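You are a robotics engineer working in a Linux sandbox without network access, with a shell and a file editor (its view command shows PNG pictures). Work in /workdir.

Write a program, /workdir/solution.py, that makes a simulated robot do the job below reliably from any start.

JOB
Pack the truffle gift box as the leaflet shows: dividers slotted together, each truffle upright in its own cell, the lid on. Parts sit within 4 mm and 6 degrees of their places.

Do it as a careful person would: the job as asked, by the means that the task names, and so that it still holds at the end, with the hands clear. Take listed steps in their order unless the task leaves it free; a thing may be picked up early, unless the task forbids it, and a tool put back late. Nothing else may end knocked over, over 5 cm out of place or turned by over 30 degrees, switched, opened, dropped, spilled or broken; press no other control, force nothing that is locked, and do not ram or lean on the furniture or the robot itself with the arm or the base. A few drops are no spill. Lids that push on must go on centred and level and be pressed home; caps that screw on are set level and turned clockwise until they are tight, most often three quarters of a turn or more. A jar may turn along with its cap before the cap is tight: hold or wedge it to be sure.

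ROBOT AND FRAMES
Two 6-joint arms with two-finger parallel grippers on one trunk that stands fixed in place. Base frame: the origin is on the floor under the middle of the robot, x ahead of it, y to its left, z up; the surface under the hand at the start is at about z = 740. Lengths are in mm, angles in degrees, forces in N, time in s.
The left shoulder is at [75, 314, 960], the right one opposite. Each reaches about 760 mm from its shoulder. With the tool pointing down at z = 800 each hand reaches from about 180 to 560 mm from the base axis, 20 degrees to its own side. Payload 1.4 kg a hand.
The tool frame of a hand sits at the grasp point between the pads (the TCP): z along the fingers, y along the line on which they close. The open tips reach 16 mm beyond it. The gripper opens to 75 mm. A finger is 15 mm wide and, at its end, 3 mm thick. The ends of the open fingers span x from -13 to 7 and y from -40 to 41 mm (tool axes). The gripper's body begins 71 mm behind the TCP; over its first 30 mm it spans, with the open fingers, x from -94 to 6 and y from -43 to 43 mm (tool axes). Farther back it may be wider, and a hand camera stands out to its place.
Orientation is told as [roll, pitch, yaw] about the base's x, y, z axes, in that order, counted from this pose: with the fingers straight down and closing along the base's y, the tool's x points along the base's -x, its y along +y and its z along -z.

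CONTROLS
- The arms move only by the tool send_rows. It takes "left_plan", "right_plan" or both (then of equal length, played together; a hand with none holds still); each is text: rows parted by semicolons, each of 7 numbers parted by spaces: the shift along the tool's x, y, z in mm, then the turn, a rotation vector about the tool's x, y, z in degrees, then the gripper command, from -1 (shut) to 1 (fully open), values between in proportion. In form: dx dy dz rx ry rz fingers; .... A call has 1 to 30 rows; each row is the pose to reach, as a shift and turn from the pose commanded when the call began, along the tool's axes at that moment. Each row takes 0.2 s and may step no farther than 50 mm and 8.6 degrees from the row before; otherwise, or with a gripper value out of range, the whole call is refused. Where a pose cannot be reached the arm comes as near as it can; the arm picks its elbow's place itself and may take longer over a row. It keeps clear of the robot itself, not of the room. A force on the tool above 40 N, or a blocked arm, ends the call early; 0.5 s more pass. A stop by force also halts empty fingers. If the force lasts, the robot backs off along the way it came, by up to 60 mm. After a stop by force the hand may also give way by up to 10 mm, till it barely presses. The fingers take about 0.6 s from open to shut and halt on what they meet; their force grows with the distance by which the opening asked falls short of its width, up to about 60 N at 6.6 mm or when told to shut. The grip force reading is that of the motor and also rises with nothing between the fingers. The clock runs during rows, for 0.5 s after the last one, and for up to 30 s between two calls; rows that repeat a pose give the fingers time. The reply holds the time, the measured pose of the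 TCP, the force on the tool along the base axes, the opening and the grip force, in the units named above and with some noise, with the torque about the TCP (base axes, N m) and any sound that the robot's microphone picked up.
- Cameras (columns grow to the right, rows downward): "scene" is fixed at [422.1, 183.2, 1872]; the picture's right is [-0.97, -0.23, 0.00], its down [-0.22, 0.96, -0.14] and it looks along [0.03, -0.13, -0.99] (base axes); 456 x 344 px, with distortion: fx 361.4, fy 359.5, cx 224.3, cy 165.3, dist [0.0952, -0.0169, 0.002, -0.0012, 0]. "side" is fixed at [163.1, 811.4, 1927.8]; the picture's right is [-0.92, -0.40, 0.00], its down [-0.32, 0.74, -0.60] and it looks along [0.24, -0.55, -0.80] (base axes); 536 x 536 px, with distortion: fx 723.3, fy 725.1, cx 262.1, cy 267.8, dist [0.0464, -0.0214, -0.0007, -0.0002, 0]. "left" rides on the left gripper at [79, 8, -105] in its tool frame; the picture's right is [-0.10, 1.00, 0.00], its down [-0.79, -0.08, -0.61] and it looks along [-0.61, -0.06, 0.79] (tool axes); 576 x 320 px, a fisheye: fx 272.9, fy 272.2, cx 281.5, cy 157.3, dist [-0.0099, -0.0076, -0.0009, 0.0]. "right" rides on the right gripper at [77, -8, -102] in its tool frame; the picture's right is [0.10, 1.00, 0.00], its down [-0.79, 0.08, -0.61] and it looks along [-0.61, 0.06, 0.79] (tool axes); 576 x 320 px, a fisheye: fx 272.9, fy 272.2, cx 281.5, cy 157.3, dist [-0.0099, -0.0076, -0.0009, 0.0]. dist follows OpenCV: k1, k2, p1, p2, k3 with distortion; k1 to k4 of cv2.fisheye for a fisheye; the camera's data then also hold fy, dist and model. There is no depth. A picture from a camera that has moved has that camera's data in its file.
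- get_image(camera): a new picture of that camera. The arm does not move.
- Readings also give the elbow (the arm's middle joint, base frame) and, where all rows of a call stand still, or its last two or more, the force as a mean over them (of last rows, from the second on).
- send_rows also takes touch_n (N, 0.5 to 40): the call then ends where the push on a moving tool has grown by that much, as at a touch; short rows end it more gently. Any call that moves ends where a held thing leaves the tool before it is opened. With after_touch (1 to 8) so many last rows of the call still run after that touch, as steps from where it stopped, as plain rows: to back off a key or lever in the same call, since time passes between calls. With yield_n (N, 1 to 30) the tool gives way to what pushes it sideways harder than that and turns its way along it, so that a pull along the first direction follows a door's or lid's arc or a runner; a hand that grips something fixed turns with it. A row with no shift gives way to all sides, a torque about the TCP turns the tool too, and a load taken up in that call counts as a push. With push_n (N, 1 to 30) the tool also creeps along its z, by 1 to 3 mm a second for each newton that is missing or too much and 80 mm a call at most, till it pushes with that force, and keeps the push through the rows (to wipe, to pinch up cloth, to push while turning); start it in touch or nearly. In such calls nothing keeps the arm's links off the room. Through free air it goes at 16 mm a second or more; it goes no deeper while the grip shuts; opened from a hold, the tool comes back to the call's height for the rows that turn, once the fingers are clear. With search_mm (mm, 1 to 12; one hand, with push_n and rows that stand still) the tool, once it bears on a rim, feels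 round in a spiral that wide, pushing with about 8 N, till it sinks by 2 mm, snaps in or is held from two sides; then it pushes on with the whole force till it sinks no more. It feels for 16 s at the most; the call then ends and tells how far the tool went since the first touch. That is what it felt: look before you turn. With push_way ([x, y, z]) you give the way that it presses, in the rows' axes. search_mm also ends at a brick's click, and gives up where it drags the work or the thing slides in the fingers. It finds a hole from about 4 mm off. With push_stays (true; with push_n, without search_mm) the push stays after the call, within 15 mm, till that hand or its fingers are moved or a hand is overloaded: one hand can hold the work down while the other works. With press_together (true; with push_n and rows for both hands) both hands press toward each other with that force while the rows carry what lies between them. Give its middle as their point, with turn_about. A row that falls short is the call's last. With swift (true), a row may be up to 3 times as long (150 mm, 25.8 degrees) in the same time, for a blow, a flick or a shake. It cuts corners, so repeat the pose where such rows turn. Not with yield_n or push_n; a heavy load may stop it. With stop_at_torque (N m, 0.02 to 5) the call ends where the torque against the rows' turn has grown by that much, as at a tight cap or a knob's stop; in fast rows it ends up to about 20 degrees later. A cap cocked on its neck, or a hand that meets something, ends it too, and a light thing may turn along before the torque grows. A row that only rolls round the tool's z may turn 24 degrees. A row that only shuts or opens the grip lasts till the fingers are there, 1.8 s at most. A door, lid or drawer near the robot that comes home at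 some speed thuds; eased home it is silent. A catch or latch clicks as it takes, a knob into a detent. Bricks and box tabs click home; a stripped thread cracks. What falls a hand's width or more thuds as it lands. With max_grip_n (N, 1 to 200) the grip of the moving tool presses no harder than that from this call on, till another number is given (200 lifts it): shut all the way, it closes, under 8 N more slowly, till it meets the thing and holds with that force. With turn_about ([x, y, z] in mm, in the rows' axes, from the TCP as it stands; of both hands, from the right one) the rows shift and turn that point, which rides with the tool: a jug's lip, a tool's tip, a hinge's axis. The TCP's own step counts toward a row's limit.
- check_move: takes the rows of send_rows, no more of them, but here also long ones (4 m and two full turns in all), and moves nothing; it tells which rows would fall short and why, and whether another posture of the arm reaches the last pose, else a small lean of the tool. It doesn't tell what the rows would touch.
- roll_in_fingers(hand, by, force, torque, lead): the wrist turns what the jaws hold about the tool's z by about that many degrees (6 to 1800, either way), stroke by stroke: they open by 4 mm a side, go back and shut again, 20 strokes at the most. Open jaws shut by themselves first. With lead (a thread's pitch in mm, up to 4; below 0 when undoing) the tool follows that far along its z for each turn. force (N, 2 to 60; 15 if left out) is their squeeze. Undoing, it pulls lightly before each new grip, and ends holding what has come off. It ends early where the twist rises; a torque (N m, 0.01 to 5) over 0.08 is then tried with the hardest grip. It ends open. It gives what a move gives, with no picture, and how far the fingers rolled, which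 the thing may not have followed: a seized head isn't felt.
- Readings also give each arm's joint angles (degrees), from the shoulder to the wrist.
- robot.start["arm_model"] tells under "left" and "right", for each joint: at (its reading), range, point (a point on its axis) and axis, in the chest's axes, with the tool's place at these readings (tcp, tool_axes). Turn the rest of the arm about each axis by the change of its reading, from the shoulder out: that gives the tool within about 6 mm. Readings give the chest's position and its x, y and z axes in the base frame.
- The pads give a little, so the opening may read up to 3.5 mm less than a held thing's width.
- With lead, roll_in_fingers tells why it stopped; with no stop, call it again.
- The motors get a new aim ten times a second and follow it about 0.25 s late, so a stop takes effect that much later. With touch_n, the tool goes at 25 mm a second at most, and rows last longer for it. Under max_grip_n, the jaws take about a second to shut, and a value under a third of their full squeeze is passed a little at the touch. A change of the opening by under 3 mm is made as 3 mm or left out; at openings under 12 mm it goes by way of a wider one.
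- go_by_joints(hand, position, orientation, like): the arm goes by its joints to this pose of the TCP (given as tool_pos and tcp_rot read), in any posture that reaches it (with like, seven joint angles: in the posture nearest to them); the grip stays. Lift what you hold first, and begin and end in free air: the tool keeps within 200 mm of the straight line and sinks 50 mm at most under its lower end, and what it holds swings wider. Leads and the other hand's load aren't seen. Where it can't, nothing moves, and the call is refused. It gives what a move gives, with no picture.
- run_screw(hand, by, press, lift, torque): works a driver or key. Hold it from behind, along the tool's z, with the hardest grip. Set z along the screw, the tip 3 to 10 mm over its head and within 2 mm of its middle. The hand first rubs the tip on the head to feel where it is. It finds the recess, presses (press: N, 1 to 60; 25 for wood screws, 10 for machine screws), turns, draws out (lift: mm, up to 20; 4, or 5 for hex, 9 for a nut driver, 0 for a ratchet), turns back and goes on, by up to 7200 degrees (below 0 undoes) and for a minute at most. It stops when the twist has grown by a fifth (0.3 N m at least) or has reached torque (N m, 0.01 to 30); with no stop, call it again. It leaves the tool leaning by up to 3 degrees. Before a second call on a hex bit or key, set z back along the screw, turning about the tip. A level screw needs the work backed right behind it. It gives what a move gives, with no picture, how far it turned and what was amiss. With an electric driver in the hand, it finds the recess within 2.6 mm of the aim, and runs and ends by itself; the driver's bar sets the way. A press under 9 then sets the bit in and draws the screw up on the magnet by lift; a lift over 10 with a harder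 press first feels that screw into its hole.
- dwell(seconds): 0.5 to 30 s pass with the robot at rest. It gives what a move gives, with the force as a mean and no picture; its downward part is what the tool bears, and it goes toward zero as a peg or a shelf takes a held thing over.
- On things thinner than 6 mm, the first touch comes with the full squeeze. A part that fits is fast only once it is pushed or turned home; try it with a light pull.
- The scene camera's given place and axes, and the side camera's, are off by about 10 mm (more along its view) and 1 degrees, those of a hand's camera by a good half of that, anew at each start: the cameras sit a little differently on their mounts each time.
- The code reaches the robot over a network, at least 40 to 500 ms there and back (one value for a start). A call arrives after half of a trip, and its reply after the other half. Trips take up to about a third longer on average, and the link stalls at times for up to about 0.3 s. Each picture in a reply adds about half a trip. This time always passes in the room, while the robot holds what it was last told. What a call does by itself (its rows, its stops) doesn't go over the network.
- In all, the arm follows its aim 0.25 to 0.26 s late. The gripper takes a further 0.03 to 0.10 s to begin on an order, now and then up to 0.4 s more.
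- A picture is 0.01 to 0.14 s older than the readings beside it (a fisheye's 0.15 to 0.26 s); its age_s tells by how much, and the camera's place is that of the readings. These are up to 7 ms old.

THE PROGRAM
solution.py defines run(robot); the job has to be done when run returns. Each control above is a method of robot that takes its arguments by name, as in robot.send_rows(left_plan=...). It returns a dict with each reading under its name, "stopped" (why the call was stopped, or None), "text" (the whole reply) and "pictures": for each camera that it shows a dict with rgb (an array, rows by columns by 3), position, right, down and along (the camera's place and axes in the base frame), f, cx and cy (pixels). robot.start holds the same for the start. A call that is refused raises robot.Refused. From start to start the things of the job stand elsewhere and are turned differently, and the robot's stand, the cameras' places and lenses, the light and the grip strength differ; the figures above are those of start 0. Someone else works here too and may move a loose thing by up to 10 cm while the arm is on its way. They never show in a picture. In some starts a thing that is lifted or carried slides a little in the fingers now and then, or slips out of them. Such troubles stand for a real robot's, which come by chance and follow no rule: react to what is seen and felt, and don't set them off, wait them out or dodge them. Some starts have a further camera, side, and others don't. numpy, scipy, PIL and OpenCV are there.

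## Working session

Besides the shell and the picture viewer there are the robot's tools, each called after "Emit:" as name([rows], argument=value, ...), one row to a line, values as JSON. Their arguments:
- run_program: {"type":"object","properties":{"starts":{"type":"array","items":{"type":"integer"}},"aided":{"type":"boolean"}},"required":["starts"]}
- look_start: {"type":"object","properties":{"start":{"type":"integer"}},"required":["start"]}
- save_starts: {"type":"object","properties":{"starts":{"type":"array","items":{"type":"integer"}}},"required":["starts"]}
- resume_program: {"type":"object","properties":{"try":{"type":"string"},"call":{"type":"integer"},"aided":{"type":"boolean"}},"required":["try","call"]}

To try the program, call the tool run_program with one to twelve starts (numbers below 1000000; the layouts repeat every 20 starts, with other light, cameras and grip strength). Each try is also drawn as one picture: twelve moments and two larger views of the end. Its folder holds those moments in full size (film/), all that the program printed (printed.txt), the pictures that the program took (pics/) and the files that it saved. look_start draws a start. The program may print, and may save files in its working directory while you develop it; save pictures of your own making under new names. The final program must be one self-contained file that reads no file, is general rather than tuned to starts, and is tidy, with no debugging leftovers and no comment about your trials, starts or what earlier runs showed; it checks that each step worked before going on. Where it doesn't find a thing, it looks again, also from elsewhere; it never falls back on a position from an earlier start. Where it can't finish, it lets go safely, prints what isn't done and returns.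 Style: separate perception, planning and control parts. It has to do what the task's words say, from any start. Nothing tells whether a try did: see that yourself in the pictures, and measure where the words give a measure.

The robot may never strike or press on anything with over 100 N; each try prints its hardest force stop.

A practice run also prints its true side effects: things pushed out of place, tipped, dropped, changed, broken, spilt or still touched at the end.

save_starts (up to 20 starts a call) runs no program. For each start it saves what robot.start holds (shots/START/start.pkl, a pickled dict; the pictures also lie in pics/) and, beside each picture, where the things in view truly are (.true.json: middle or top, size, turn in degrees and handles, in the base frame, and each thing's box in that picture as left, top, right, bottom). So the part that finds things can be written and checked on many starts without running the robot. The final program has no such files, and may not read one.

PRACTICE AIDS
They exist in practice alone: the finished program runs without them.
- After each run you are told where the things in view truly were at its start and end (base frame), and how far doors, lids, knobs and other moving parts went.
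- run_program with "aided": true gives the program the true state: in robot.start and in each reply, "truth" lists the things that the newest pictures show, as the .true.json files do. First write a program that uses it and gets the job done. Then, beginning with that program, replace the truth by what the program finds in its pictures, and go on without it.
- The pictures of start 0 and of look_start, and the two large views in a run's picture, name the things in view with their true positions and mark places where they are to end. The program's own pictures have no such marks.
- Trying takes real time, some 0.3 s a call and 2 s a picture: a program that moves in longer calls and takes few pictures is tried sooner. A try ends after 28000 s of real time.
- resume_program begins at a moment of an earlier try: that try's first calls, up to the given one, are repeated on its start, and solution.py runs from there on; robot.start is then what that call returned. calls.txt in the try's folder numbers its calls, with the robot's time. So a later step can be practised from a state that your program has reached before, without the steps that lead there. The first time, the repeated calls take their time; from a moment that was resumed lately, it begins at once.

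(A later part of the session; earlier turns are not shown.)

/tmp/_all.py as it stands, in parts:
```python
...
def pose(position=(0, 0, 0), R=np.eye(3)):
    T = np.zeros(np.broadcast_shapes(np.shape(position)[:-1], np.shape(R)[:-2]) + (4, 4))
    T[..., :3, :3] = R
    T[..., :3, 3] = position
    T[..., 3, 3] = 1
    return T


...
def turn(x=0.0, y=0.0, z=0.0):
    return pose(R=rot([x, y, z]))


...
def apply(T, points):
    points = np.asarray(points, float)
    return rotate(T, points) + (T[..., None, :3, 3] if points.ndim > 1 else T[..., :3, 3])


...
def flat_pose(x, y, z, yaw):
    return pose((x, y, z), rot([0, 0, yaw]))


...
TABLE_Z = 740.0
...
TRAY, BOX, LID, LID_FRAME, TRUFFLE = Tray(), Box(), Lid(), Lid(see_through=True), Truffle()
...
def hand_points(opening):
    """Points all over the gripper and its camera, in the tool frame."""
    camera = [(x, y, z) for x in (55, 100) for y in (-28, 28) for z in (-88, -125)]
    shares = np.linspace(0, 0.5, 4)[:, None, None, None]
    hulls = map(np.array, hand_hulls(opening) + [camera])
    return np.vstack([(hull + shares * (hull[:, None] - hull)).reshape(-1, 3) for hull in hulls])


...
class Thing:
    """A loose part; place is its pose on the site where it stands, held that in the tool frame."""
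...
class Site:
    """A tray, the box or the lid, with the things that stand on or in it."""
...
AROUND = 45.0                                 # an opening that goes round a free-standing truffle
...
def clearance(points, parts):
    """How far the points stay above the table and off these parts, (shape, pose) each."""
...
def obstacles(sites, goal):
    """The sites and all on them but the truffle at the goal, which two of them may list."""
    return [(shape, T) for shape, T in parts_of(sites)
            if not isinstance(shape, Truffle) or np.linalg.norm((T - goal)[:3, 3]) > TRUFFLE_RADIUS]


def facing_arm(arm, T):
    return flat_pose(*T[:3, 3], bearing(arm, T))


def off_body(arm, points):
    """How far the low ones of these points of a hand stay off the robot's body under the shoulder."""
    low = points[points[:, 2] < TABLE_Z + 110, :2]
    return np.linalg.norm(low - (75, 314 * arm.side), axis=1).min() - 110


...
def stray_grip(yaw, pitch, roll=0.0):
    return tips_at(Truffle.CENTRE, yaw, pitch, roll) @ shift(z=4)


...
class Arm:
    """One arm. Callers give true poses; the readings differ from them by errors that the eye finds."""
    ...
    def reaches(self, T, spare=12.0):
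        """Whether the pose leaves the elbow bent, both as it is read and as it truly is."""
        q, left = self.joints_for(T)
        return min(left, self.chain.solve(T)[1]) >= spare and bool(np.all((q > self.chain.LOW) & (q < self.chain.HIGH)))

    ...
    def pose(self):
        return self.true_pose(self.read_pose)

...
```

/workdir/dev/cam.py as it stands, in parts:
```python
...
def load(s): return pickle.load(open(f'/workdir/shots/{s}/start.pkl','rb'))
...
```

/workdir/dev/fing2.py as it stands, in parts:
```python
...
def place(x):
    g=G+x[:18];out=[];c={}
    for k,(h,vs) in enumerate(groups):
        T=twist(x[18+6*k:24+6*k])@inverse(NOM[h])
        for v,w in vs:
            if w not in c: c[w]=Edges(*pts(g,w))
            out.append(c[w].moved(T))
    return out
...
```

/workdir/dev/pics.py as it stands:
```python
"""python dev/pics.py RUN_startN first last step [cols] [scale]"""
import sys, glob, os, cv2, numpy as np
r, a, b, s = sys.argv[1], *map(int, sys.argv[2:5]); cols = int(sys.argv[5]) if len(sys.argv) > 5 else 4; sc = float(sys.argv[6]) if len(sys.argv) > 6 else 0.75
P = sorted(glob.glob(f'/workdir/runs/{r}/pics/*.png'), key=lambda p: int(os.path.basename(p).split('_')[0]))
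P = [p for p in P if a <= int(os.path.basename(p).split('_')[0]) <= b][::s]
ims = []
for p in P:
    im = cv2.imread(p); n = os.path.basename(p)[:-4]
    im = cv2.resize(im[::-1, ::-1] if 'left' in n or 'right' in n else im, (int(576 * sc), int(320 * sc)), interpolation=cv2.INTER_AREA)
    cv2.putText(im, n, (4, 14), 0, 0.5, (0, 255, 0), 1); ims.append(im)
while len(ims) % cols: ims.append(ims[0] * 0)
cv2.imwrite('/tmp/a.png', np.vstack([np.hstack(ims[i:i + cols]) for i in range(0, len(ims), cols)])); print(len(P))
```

View /tmp/a.png

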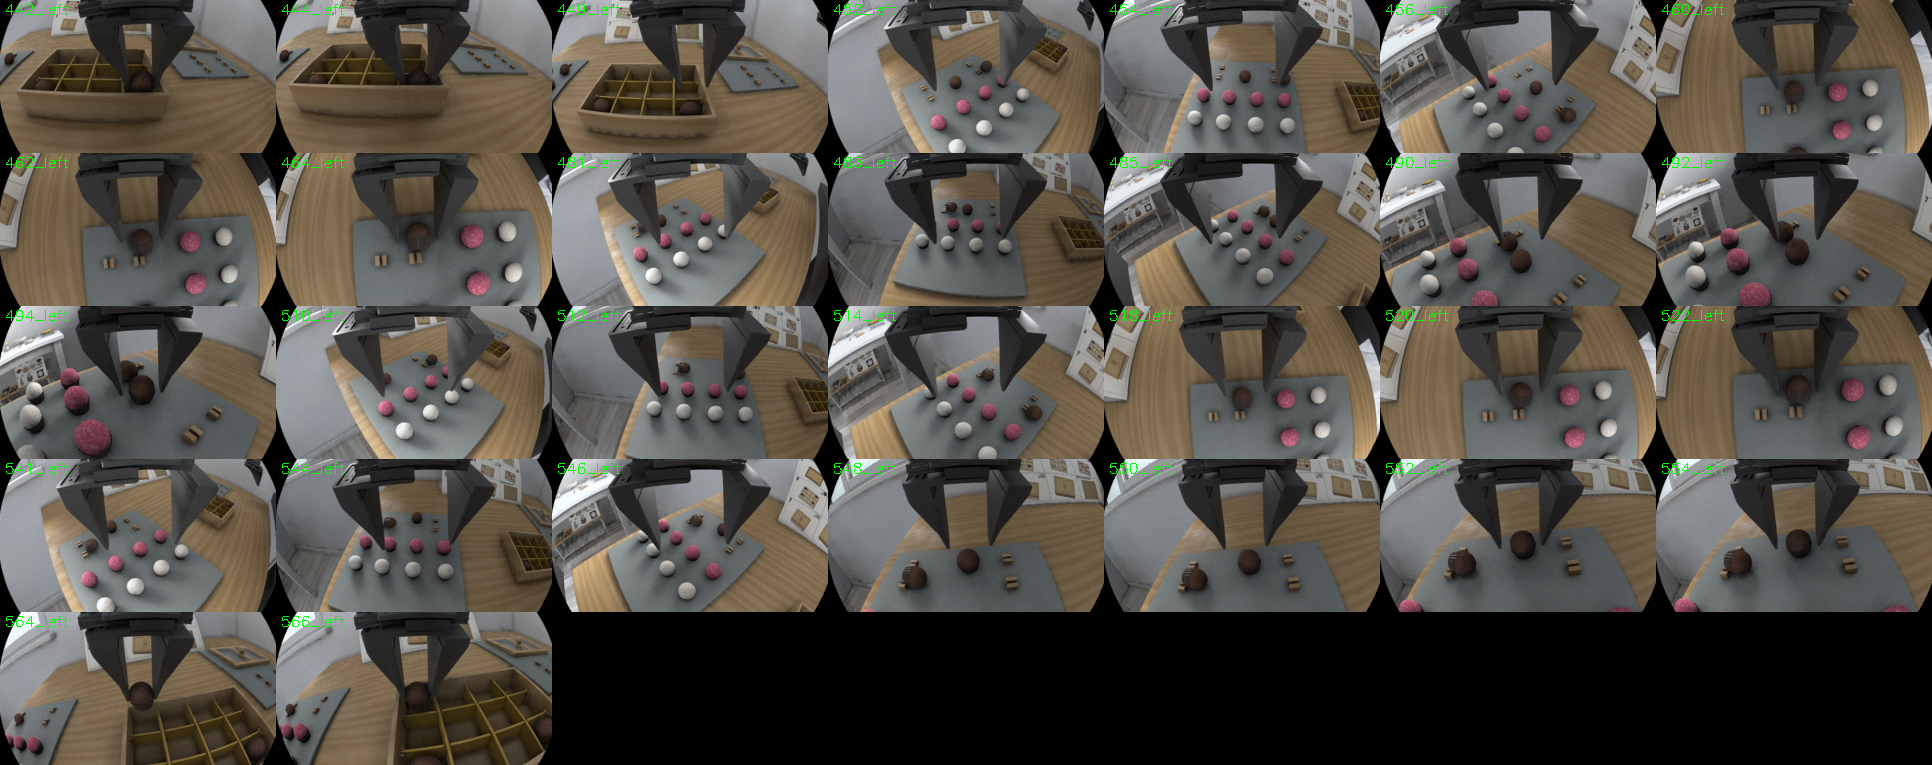

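View /tmp/c.png

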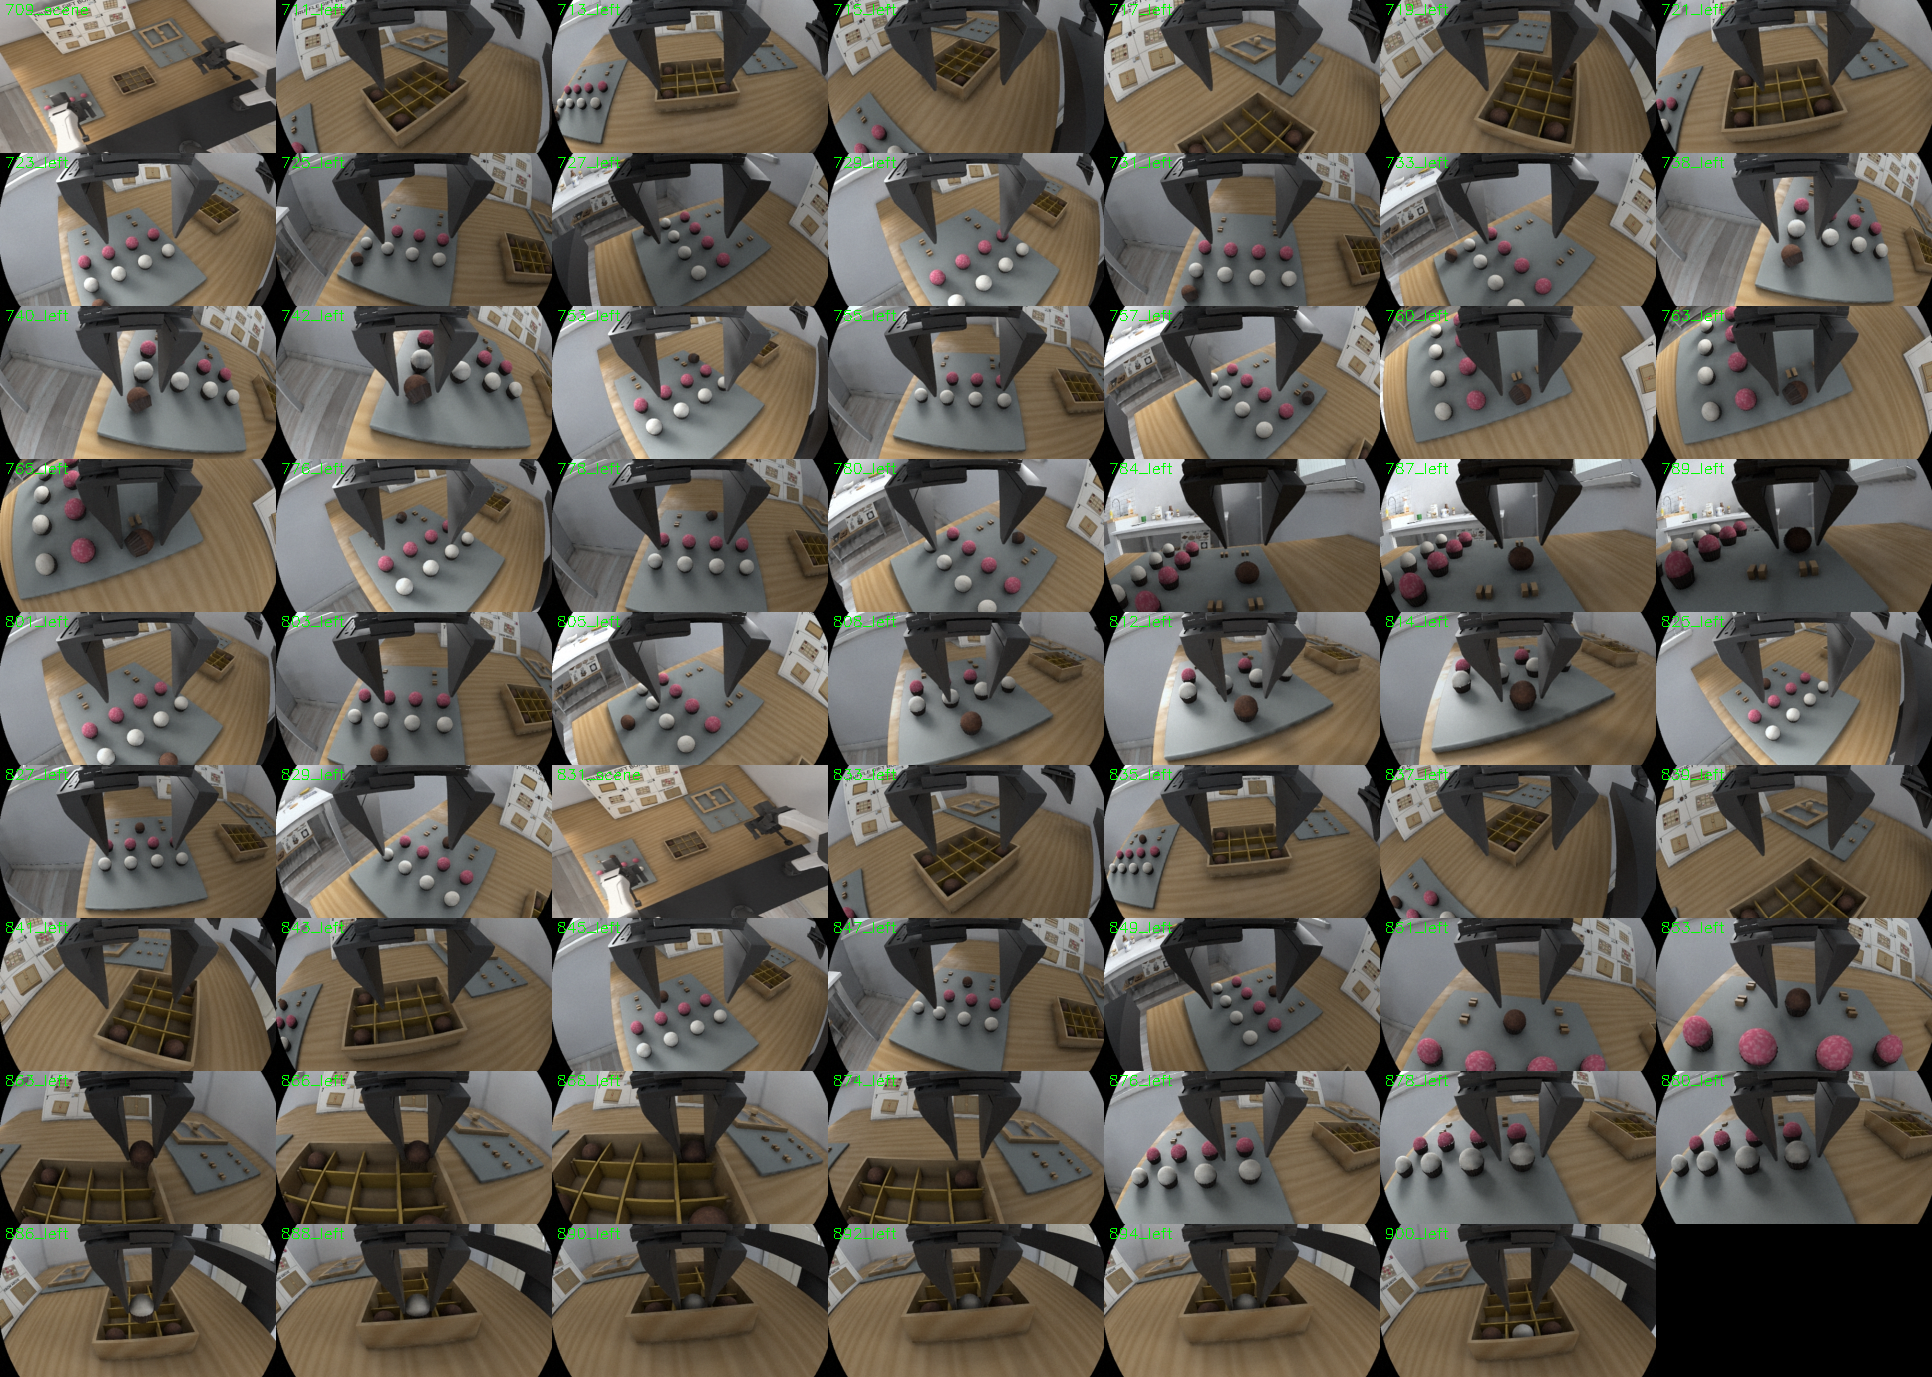

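```bash
cd /workdir && python dev/pics.py 101_start9041 315 442 1 7 0.48; sed -n 71,128p src/25_shapes.py; sed -n 1,23p src/25_shapes.py;  sed -n 200,304p src/25_shapes.py
```

```text
32
class Shape:
    """A thing's edges, and the blocks that make up its body."""

    def __init__(self, edges, blocks):
        self.edges, self.blocks = edges, blocks

    def outline(self, eye):
        return self.edges

    def hides(self, points, eye):
        hidden = np.zeros(len(points), bool)
        ray = np.where(np.abs(points - eye) < 1e-9, 1e-9, points - eye)
        for low, high in self.blocks:
            a, b = (np.add(low, 0.15) - eye) / ray, (np.add(high, -0.15) - eye) / ray
            enters, leaves = np.minimum(a, b).max(1), np.maximum(a, b).min(1)
            hidden |= (enters < leaves) & (enters < 1) & (leaves > 0)
        return hidden


def block(x, y, foot, top):
    return (-x, -y, foot), (x, y, top)


def walls(x, y, thickness, top):
    u, v = x - thickness, y - thickness
    return [((-x, -y, 0), (x, -v, top)), ((-x, v, 0), (x, y, top)), ((-x, -y, 0), (-u, y, top)), ((u, -y, 0), (x, y, top))]


def uprights(x, y, foot, top, spacing=3.0):
    return sum((Edges.line([(s * x, t * y, foot), (s * x, t * y, top)], spacing) for s in (1, -1) for t in (1, -1)), Edges())


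class Tray(Shape):
    def __init__(self):
        x, y, z = TRAY_SIZE
        super().__init__(Edges.rectangle(x, y, z - 0.6, 1, 6), [block(x, y, 0, z - 0.6)])

    def outline(self, eye):
        outward = np.cross(self.edges.tangents, UP)
        near = ((eye - self.edges.points) * outward).sum(1) > 0
        return self.edges[~near] + self.edges[near].moved(shift(z=1.5 - TRAY_SIZE[2]))


class Box(Shape):
    def __init__(self):
        x, y, z = BOX_SIZE
        u, v = x - BOX_WALL, y - BOX_WALL
        edges = (Edges.rectangle(x, y, z) + Edges.rectangle(u, v, z, -1) + Edges.rectangle(u, v, BOX_WALL, 0, 5)
                 + Edges.rectangle(x, y, 0, 1, 4) + uprights(x, y, 0, z) + uprights(u, v, BOX_WALL, z))
        for end in (u - 3, 3 - u):
            for middle in (CELL / 2, -CELL / 2):
                for side in (1, -1):
                    rib = [(end, middle + 1.6 * side, h) for h in (BOX_WALL + 2, RIB_TOP - 3)]
                    edges += Edges.line(rib, 3, (0, side, 0))
        super().__init__(edges, walls(x, y, BOX_WALL, z) + [block(x, y, 0, BOX_WALL)])


class Divider(Shape):


# ======================================================================
# The things of the job, each in its own frame: origin under its middle, x along it
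# ======================================================================

TABLE_Z = 740.0
TRAY_SIZE = np.array([154.8, 124.6, 8.0])       # half length, half width, height
BOX_SIZE = np.array([88.5, 67.5, 39.0])
BOX_WALL = 5.0
RIB_TOP = 27.0
CELL = 42.0
LID_SIZE = np.array([93.4, 72.7, 13.5])
LID_SKIRT = 9.0
KNOB_RADIUS, KNOB_FOOT, KNOB_TOP = 11.8, 22.0, 36.0
CARD_HEIGHT, CARD_THICKNESS = 22.0, 2.0
STEEPEST = 56.0                                # a card that leans farther lies: no finger gets behind its top
GOLD_BLOOM = 0.6                               # how much thicker a card looks in pictures
TRUFFLE_RADIUS, TRUFFLE_MIDDLE = 14.8, 15.2
CUP_FOOT, CUP_RIM, CUP_HEIGHT = 11.0, 14.5, 13.0
FINGERTIP = 16.0


class Truffle(Shape):
    """A ball in a cup, with its top along the axis. However it lies, its frame stays level under the ball's middle."""

    CENTRE = np.array([0, 0, TRUFFLE_MIDDLE])

    def __init__(self, axis=UP):
        self.axis = axis
        self.stance = pose(self.CENTRE, rot(unit(np.cross(UP, axis)) * np.degrees(np.arccos(axis[2])))) @ pose(-self.CENTRE)
        super().__init__(Edges(), [block(x, y, 0, 2 * TRUFFLE_MIDDLE) for x, y in ((14, 7), (11, 11), (7, 14))])

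    @staticmethod
    def rims(centres, eye, count):
        """Points and tangents round the outlines of balls, lowest point first."""
        ray = centres[..., None, :] - eye
        share = TRUFFLE_RADIUS / np.linalg.norm(ray, axis=-1, keepdims=True)
        across = unit(np.cross(ray, [0.01, 0.02, 1]))
        down = np.cross(unit(ray), across)
        angles = np.linspace(0, 2 * np.pi, count, endpoint=False)[:, None]
        outward = np.cos(angles) * down + np.sin(angles) * across
        points = centres[..., None, :] - ray * share ** 2 + outward * TRUFFLE_RADIUS * np.sqrt(1 - share ** 2)
        return points, np.cross(unit(ray), outward)

    @staticmethod
    def cups(feet, eye, count):
        """Points and tangents along the near side of standing cups, at their feet and at their rims."""
        angles = np.arctan2(*(eye - feet).T[1::-1])[:, None] + np.linspace(-1, 1, count)
        outward = np.stack([np.cos(angles), np.sin(angles), 0 * angles], -1)
        points = feet[:, None] + np.hstack([CUP_FOOT * outward, CUP_RIM * outward + (0, 0, CUP_HEIGHT)])
        return points, np.cross(UP, np.hstack([outward, outward]))

    def outline(self, eye):
        return self._upright_outline(apply(inverse(self.stance), eye)).moved(self.stance)

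    def _upright_outline(self, eye):
        ball = Edges(*self.rims(self.CENTRE, eye, 44))
        edges = ball[ball.points[:, 2] > TRUFFLE_MIDDLE - 1]
        flare = (CUP_RIM - CUP_FOOT) / CUP_HEIGHT
        steepness = (CUP_FOOT + flare * eye[2]) / max(np.hypot(*eye[:2]), 1e-6)
        if abs(steepness) > 0.8:
            return edges
        angles = np.arctan2(eye[1], eye[0]) + np.linspace(-1, 1, 11) * np.arccos(steepness)
        outward = np.stack([np.cos(angles), np.sin(angles), 0 * angles], 1)
        along = np.cross(UP, outward)
        foot, rim = CUP_FOOT * outward, CUP_RIM * outward + (0, 0, CUP_HEIGHT)
        bottom = Edges(foot, along, outward).moved(turn(z=0 if eye[2] > 0 else 180))
        edges += bottom + Edges(rim, along, UP)[1:-1]
        return sum((Edges.line([foot[k], rim[k]], 2.5, outward[k]) for k in (0, -1)), edges)

    def hides(self, points, eye):
        ray = points - eye
        along = np.clip(((self.CENTRE - eye) * ray).sum(1) / (ray * ray).sum(1), 0, 1)
        return np.linalg.norm(eye + along[:, None] * ray - self.CENTRE, axis=1) < TRUFFLE_RADIUS - 0.2


TRAY, BOX, LID, LID_FRAME, TRUFFLE = Tray(), Box(), Lid(), Lid(see_through=True), Truffle()
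AIR = Shape(Edges(), [])   # for a site that shows nothing: there the hand goes by its readings
TOPPLED = [Truffle(rot([0, 0, yaw]) @ rot([0, tilt, 0]) @ UP) for tilt in (75, 100, 127) for yaw in range(0, 360, 15)]
LONG_DIVIDER = Divider(166.0, (-CELL, 0.0, CELL), slots_up=True)
SHORT_DIVIDER = Divider(122.0, (-CELL / 2, CELL / 2), slots_up=False)
LONG_SEATED, SHORT_SEATED = Seated(LONG_DIVIDER), Seated(SHORT_DIVIDER)
CELLS = [pose((u * CELL, v * CELL, BOX_WALL)) for u in (-1.5, -0.5, 0.5, 1.5) for v in (-1, 0, 1)]
UPRIGHT = {"long divider": LONG_DIVIDER, "short divider": SHORT_DIVIDER}
SEATED = {"long divider": LONG_SEATED, "short divider": SHORT_SEATED}


def visible_edges(parts, eye, others=()):
    """The edges of the parts, (shape, pose) each, that neither they nor the others hide from the eye.

    Edges that point at the eye don't show, nor does gold card against gold card.
    """
    edges = sum((shape.outline(apply(inverse(T), eye)).moved(T) for shape, T in parts), Edges())
    edges = edges[np.abs((unit(edges.points - eye) * edges.tangents).sum(1)) < 0.95]
    for shape, T in list(parts) + list(others):
        back = inverse(T)
        edges = edges[~shape.hides(apply(back, edges.points), apply(back, eye))]
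        if isinstance(shape, Divider) and isinstance(parts[0][0], Divider):
            backdrop = eye + 2 * (edges.points - 2 * unit(edges.brighter) - eye)
            edges = edges[~shape.hides(apply(back, backdrop), apply(back, eye))]
    return edges.facing(eye)


def finger_edges(opening):
    """The fingers' outline as their camera sees it, in the tool frame."""
    lines = [[(6, 2.3, 16), (6, 0.7, 16)], [(6, 3.2, 14.5), (6.3, 7.2, -9.7)], [(6.4, 8, -12.6), (6.7, 17.7, -37)]]
    if opening > 30:
        lines.append([(-10, 0.15, 12.5), (-43, 1.75, -26.8)])
    return sum((Edges.line([(x, side * (y + opening / 2), z) for x, y, z in line], 1.6)
                for line in lines for side in (1, -1)), Edges())


def hand_hulls(opening):
    """Convex pieces that cover the gripper, in the tool frame."""
    knuckle = [(6.4, 0, -11), (6.4, 7.5, -11), (-30, 1, -11), (-30, 7.5, -11)]
    pieces = [knuckle + [(6, 0, 16), (6, 3, 16), (-7, 0, 16), (-7, 3, 16)],
              knuckle + [(7, 0, -70), (7, 27, -58), (7, 27, -72), (-80, 3, -70), (-80, 25, -72), (-54, 2, -40)]]
    hulls = [[(x, side * (y + opening / 2), z) for x, y, z in piece] for piece in pieces for side in (1, -1)]
    return hulls + [[(x, y, z) for x in (8, -40, -94) for y in (-46, -15, 15, 46) for z in (-66, -100)]]


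def hand_points(opening):
    """Points all over the gripper and its camera, in the tool frame."""
    camera = [(x, y, z) for x in (55, 100) for y in (-28, 28) for z in (-88, -125)]
    shares = np.linspace(0, 0.5, 4)[:, None, None, None]
    hulls = map(np.array, hand_hulls(opening) + [camera])
    return np.vstack([(hull + shares * (hull[:, None] - hull)).reshape(-1, 3) for hull in hulls])
```

View /tmp/a.png

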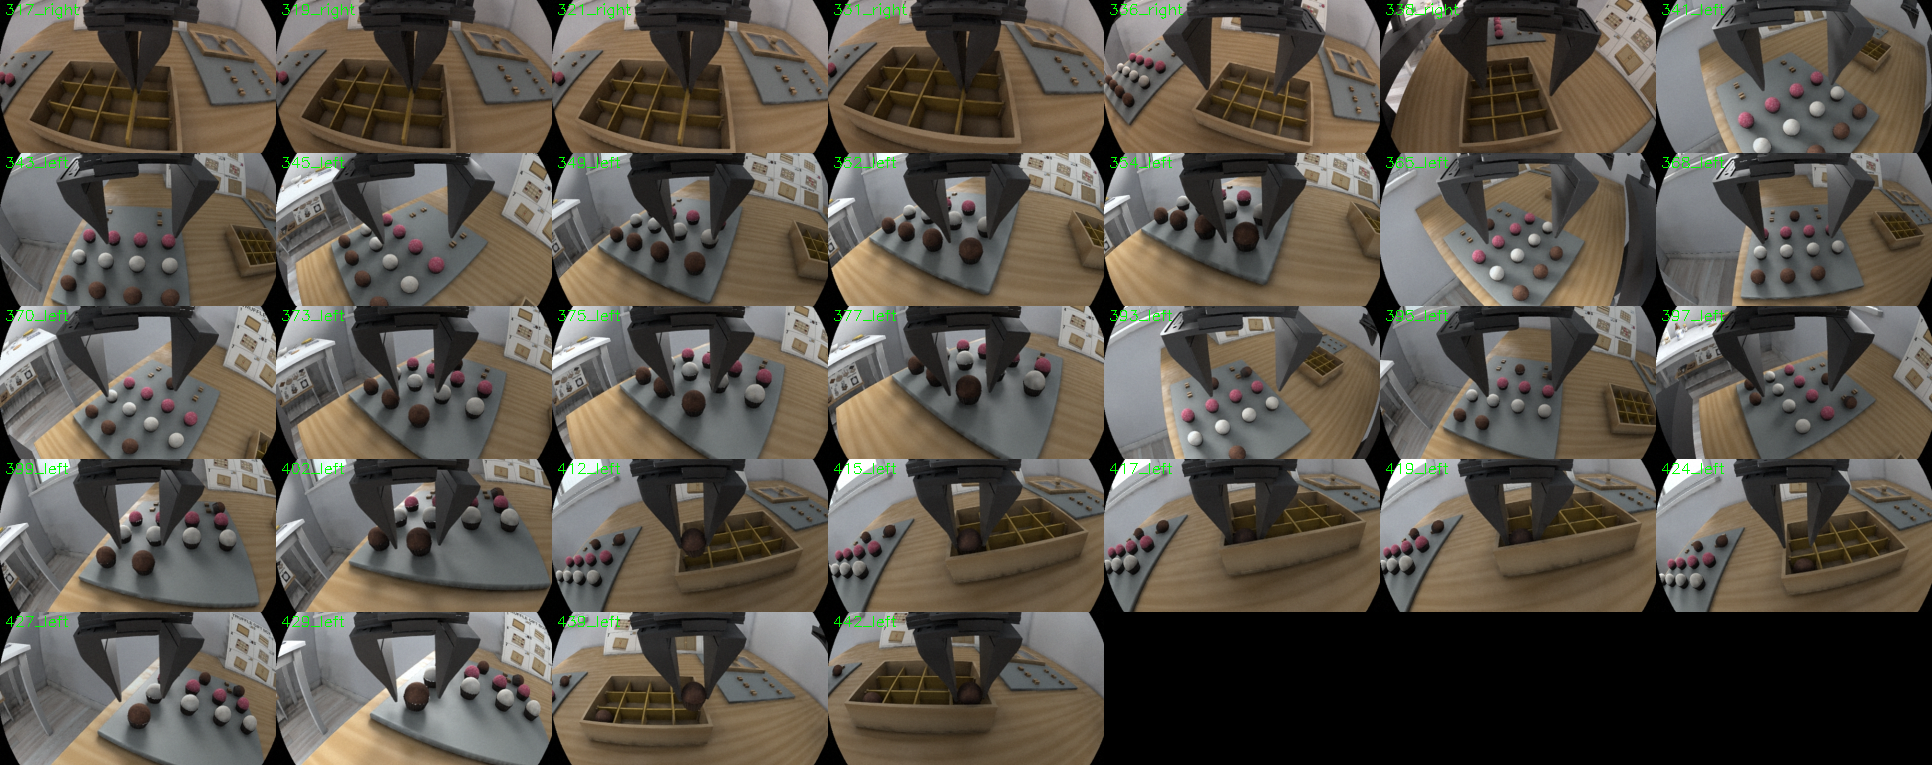

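```bash
cd /workdir && for d in runs/0[6-9]*_start* runs/10*; do if grep -q "room" $d/printed.txt 2>/dev/null; then echo -n "$(basename $d): "; grep " room \|^room" $d/printed.txt | awk '{print $NF}' | sort -n | head -2 | tr '\n' ' '; grep "pulled" $d/printed.txt | cut -c1-60 | tr '\n' ' '; echo; fi; done | tail -50; grep -n "off_body\|body" notes.txt | head
```

```text
(no output)
```

```bash
cd /workdir && python - <<'EOF'
import json,glob
f=glob.glob('shots/9041/pics/*scene*.true.json')[0]
J=json.load(open(f)); J=J if isinstance(J,list) else next(v for v in J.values() if isinstance(v,list))
for t in J: print({k:v for k,v in t.items() if k not in ('box_px','box')})
EOF
python - <<'EOF'
import cv2,numpy as np
a=cv2.imread('/workdir/runs/101_start9041/pics/462_left.png')[::-1,::-1]; b=cv2.imread('/workdir/runs/101_start9041/pics/789_left.png')[::-1,::-1]; c=cv2.imread('/workdir/runs/101_start9041/pics/079_left.png')[::-1,::-1]; d=cv2.imread('/workdir/runs/101_start9041/pics/552_left.png')[::-1,::-1]
cv2.imwrite('/tmp/a.png',cv2.resize(np.vstack([np.hstack([a,b]),np.hstack([c,d])]),None,fx=1.5,fy=1.5,interpolation=cv2.INTER_CUBIC))
EOF
```

```text
{'name': 'gift box', 'centre': [564.0, -2.0, 759.0], 'size': [177.0, 135.0, 39.0], 'yaw': -119.0, 'tilt': 0, 'foot_top_z': [740.0, 779.0]}
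{'name': 'long divider', 'centre': [658.0, 350.0, 759.0], 'size': [166.0, 2.0, 22.0], 'yaw': -90.0, 'tilt': 0, 'foot_top_z': [748.0, 770.0]}
{'name': 'long divider', 'centre': [698.0, 350.0, 759.0], 'size': [166.0, 2.0, 22.0], 'yaw': -90.0, 'tilt': 0, 'foot_top_z': [748.0, 770.0]}
{'name': 'short divider', 'centre': [448.0, -275.0, 759.0], 'size': [122.0, 2.0, 22.0], 'yaw': -90.0, 'tilt': 0, 'foot_top_z': [748.0, 770.0]}
{'name': 'short divider', 'centre': [483.0, -275.0, 759.0], 'size': [122.0, 2.0, 22.0], 'yaw': -90.0, 'tilt': 0, 'foot_top_z': [748.0, 770.0]}
{'name': 'short divider', 'centre': [518.0, -275.0, 759.0], 'size': [122.0, 2.0, 22.0], 'yaw': -90.0, 'tilt': 0, 'foot_top_z': [748.0, 770.0]}
{'name': 'carob truffle', 'centre': [468.0, 437.0, 763.0], 'size': [30.0, 30.0, 30.0], 'yaw': -90.0, 'tilt': 0, 'foot_top_z': [748.0, 778.0]}
{'name': 'carob truffle', 'centre': [468.0, 379.0, 763.0], 'size': [30.0, 30.0, 30.0], 'yaw': -90.0, 'tilt': 0, 'foot_top_z': [748.0, 778.0]}
{'name': 'carob truffle', 'centre': [468.0, 321.0, 763.0], 'size': [30.0, 30.0, 30.0], 'yaw': -90.0, 'tilt': 0, 'foot_top_z': [748.0, 778.0]}
{'name': 'carob truffle', 'centre': [468.0, 263.0, 763.0], 'size': [30.0, 30.0, 30.0], 'yaw': -90.0, 'tilt': 0, 'foot_top_z': [748.0, 778.0]}
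{'name': 'coconut truffle', 'centre': [528.0, 437.0, 763.0], 'size': [30.0, 30.0, 30.0], 'yaw': -90.0, 'tilt': 0, 'foot_top_z': [748.0, 778.0]}
{'name': 'coconut truffle', 'centre': [528.0, 379.0, 763.0], 'size': [30.0, 30.0, 30.0], 'yaw': -90.0, 'tilt': 0, 'foot_top_z': [748.0, 778.0]}
{'name': 'coconut truffle', 'centre': [528.0, 321.0, 763.0], 'size': [30.0, 30.0, 30.0], 'yaw': -90.0, 'tilt': 0, 'foot_top_z': [748.0, 778.0]}
{'name': 'coconut truffle', 'centre': [528.0, 263.0, 763.0], 'size': [30.0, 30.0, 30.0], 'yaw': -90.0, 'tilt': 0, 'foot_top_z': [748.0, 778.0]}
{'name': 'raspberry truffle', 'centre': [588.0, 437.0, 763.0], 'size': [30.0, 30.0, 30.0], 'yaw': -90.0, 'tilt': 0, 'foot_top_z': [748.0, 778.0]}
{'name': 'raspberry truffle', 'centre': [588.0, 379.0, 763.0], 'size': [30.0, 30.0, 30.0], 'yaw': -90.0, 'tilt': 0, 'foot_top_z': [748.0, 778.0]}
```

View /tmp/a.png

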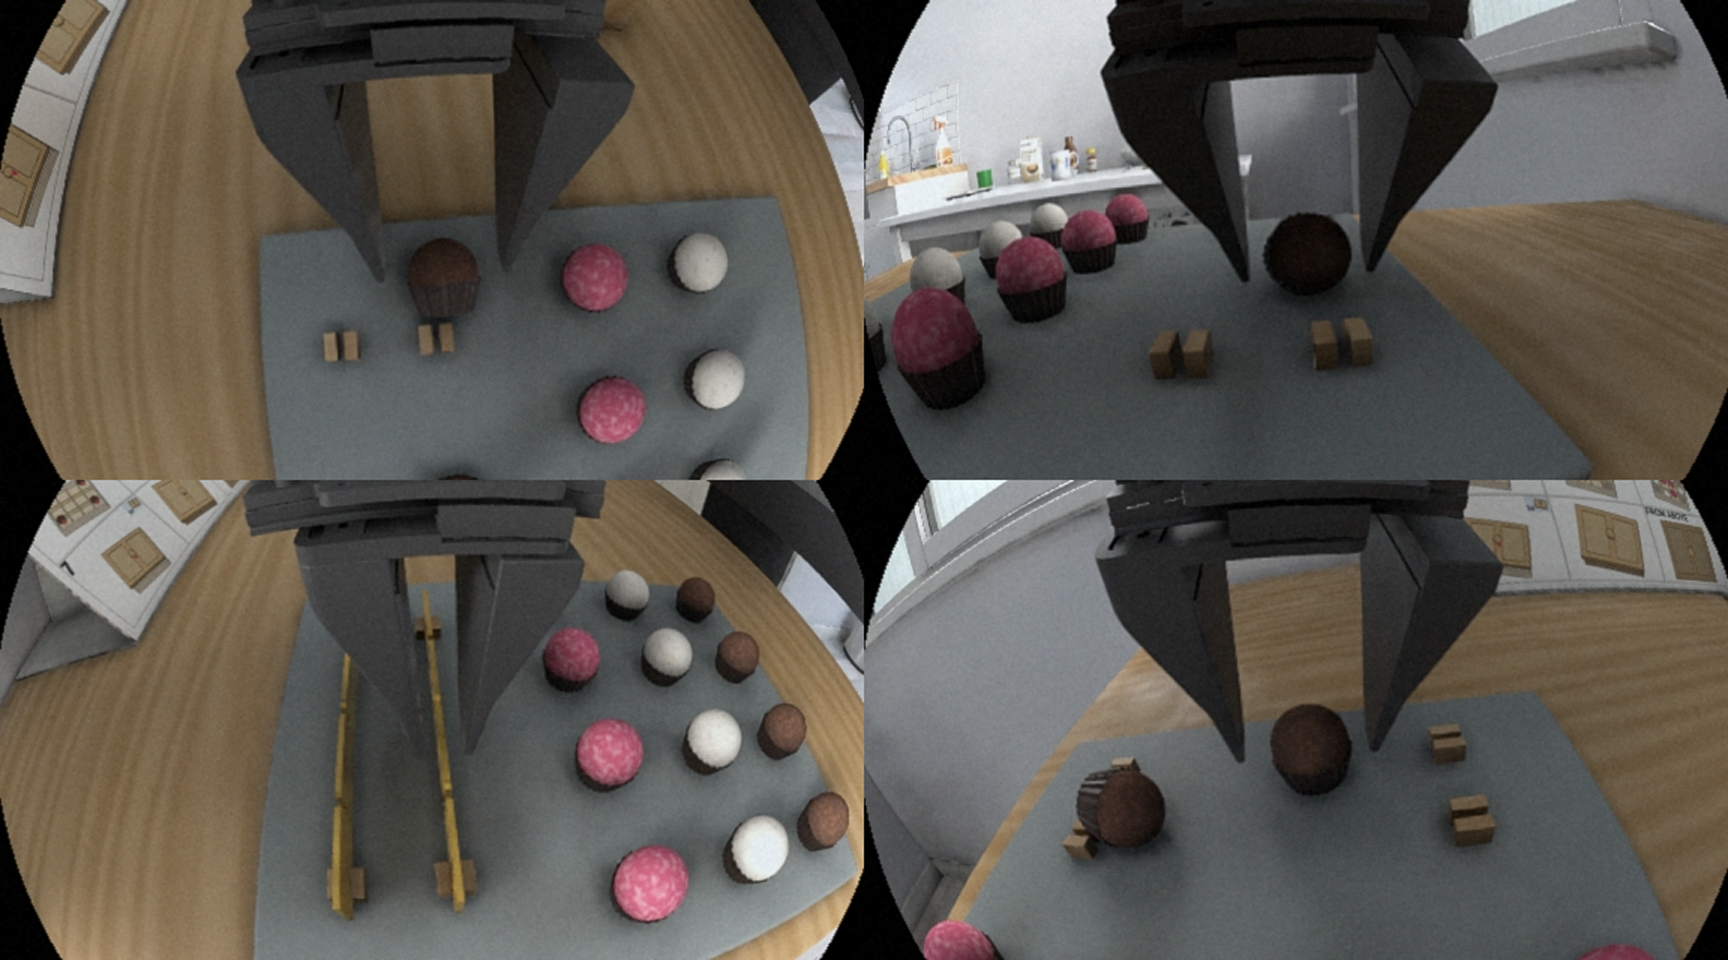

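```bash
cd /workdir && cat > /tmp/t.py <<'EOF'
exec(open('/workdir/dev/lib.py').read())
class R:
    start = load(9041); Refused = KeyError
arm = Arm(R, 'left')
print(arm.chain.root, arm.chain.LOW, arm.chain.HIGH)
box = Site('box', BOX); box.pose = flat_pose(400, 10, TABLE_Z, 90)
for tx in (460, 445, 430, 415, 400):
    tray = Site('left tray', TRAY); tray.pose = flat_pose(tx, 345, TABLE_Z, 0)
    tray.things = [Thing('carob', TRUFFLE, pose((x, y, 8))) for x in (-115, -55, 5) for y in (-87, -29, 29, 87)]
    for t in tray.things[:4]:
        out = []
        for yaw in (0, 15, -15, 30, -30, 45, -45, 60, -60, 75, -75):
            T = facing_arm(arm, tray.pose @ t.place) @ turn(z=yaw)
            pts = apply(T @ stray_grip(0, 20), hand_points(AROUND))
            out.append('%d:%3.0f/%3.0f%s' % (yaw, clearance(pts, obstacles([tray, box], T)), off_body(arm, pts), '' if arm.reaches(T @ stray_grip(0, 20)) else '!'))
        print(tx, t.place[1, 3], *out)
EOF
python /tmp/t.py; grep -n -i "column\|body\|near the robot\|under the shoulder" notes.txt | head
```

```text
[ 60. 300. 960.] [-140.  -80.   12. -250.  -85. -115.] [140. 115. 158. -80.  85. 115.]
460 -87.0 0: 10/ 29 15: 10/ 28 -15: 10/ 26 30: 10/ 45 -30: 10/ 36 45: 10/ 74 -45: 10/ 60 60: 10/106 -60: 10/ 93 75: 10/111 -75: 10/108
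460 -29.0 0: 10/ 23 15: 10/ 22 -15: 10/ 21 30: 10/ 39 -30: 10/ 31 45: 10/ 68 -45: 10/ 56 60: 10/100 -60: 10/ 89 75: 10/106 -75: 10/103
460 29.0 0: 10/ 30 15: 10/ 28 -15: 10/ 27 30: 10/ 44 -30: 10/ 38 45: 10/ 72 -45: 10/ 63 60: 10/106 -60: 10/ 97 75: 10/112 -75: 10/110
460 87.0 0: 10/ 48 15: 10/ 46 -15: 10/ 45 30: 10/ 60 -30: 10/ 57 45: 10/ 87 -45: 10/ 82 60: 10/120 -60: 10/115 75: 10/129 -75: 10/128
445 -87.0 0: 10/ 14 15: 10/ 14 -15: 10/ 12 30: 10/ 32 -30: 10/ 21 45: 10/ 62 -45: 10/ 46 60: 10/ 91 -60: 10/ 80 75: 10/ 97 -75: 10/ 94
445 -29.0 0: 10/  8 15: 10/  7 -15: 10/  6 30: 10/ 25 -30: 10/ 16 45: 10/ 55 -45: 10/ 42 60: 10/ 85 -60: 10/ 76 75: 10/ 91 -75: 10/ 88
445 29.0 0: 10/ 15 15: 10/ 14 -15: 10/ 13 30: 10/ 30 -30: 10/ 24 45: 10/ 59 -45: 10/ 50 60: 10/ 92 -60: 10/ 84 75: 10/ 97 -75: 10/ 95
445 87.0 0: 10/ 34 15: 10/ 32 -15: 10/ 32 30: 10/ 47 -30: 10/ 43 45: 10/ 74 -45: 10/ 69 60: 10/108 -60: 10/102 75: 10/116 -75: 10/114
430 -87.0 0: 10/ -0 15: 10/ -0 -15: 10/ -3 30: 10/ 19 -30: 10/  7 45: 10/ 49 -45: 10/ 33 60: 10/ 77 -60: 10/ 67 75: 10/ 83 -75: 10/ 79
430 -29.0 0: 10/ -7 15: 10/ -7 -15: 10/ -9 30: 10/ 12 -30: 10/  2 45: 10/ 43 -45: 10/ 29 60: 10/ 70 -60: 10/ 63 75: 10/ 76 -75: 10/ 73
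430 29.0 0: 10/  1 15: 10/ -1 -15: 10/ -2 30: 10/ 17 -30: 10/ 10 45: 10/ 47 -45: 10/ 37 60: 10/ 77 -60: 10/ 71 75: 10/ 83 -75: 10/ 81
430 87.0 0: 10/ 21 15: 10/ 19 -15: 10/ 18 30: 10/ 34 -30: 10/ 30 45: 10/ 62 -45: 10/ 57 60: 10/ 96 -60: 10/ 91 75: 10/102 -75: 10/101
415 -87.0 0: 10/-15 15: 10/-15 -15: 10/-18 30: 10/  6 -30: 10/ -7 45: 10/ 38 -45: 10/ 20 60: 10/ 62 -60: 10/ 54 75: 10/ 68 -75: 10/ 64
415 -29.0 0: 10/-22 15: 10/-22 -15: 10/-24 30: 10/ -1 -30: 10/-13 45: 10/ 31 -45: 10/ 16 60: 10/ 55 -60: 10/ 50 75: 10/ 61 -75: 10/ 58
415 29.0 0: 10/-14 15: 10/-15 -15: 10/-17 30: 10/  4 -30: 10/ -4 45: 10/ 34 -45: 10/ 25 60: 10/ 63 -60: 10/ 59 75: 10/ 68 -75: 10/ 66
415 87.0 0: 10/  7 15: 10/  6 -15: 10/  5 30: 10/ 21 -30: 10/ 18 45: 10/ 50 -45: 10/ 45 60: 10/ 84 -60: 10/ 79 75: 10/ 89 -75: 10/ 88
400 -87.0 0: 10/-30 15: 10/-29 -15: 10/-32 30: 10/ -6 -30: 10/-21 45: 10/ 27 -45: 10/  7 60: 10/ 48 -60: 10/ 41 75: 10/ 54 -75: 10/ 50
400 -29.0 0: 10/-37 15: 10/-36 -15: 10/-39 30: 10/-14 -30: 10/-27 45: 10/ 19 -45: 10/  3 60: 10/ 40 -60: 10/ 37 75: 10/ 46 -75: 10/ 43
400 29.0 0: 10/-28 15: 10/-29 -15: 10/-31 30: 10/ -9 -30: 10/-17 45: 10/ 23 -45: 10/ 13 60: 10/ 48 -60: 10/ 47 75: 10/ 54 -75: 10/ 52
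400 87.0 0: 10/ -6 15: 10/ -8 -15: 10/ -8 30: 10/  9 -30: 10/  6 45: 10/ 39 -45: 10/ 34 60: 10/ 71 -60: 10/ 68 75: 10/ 76 -75: 10/ 75
```

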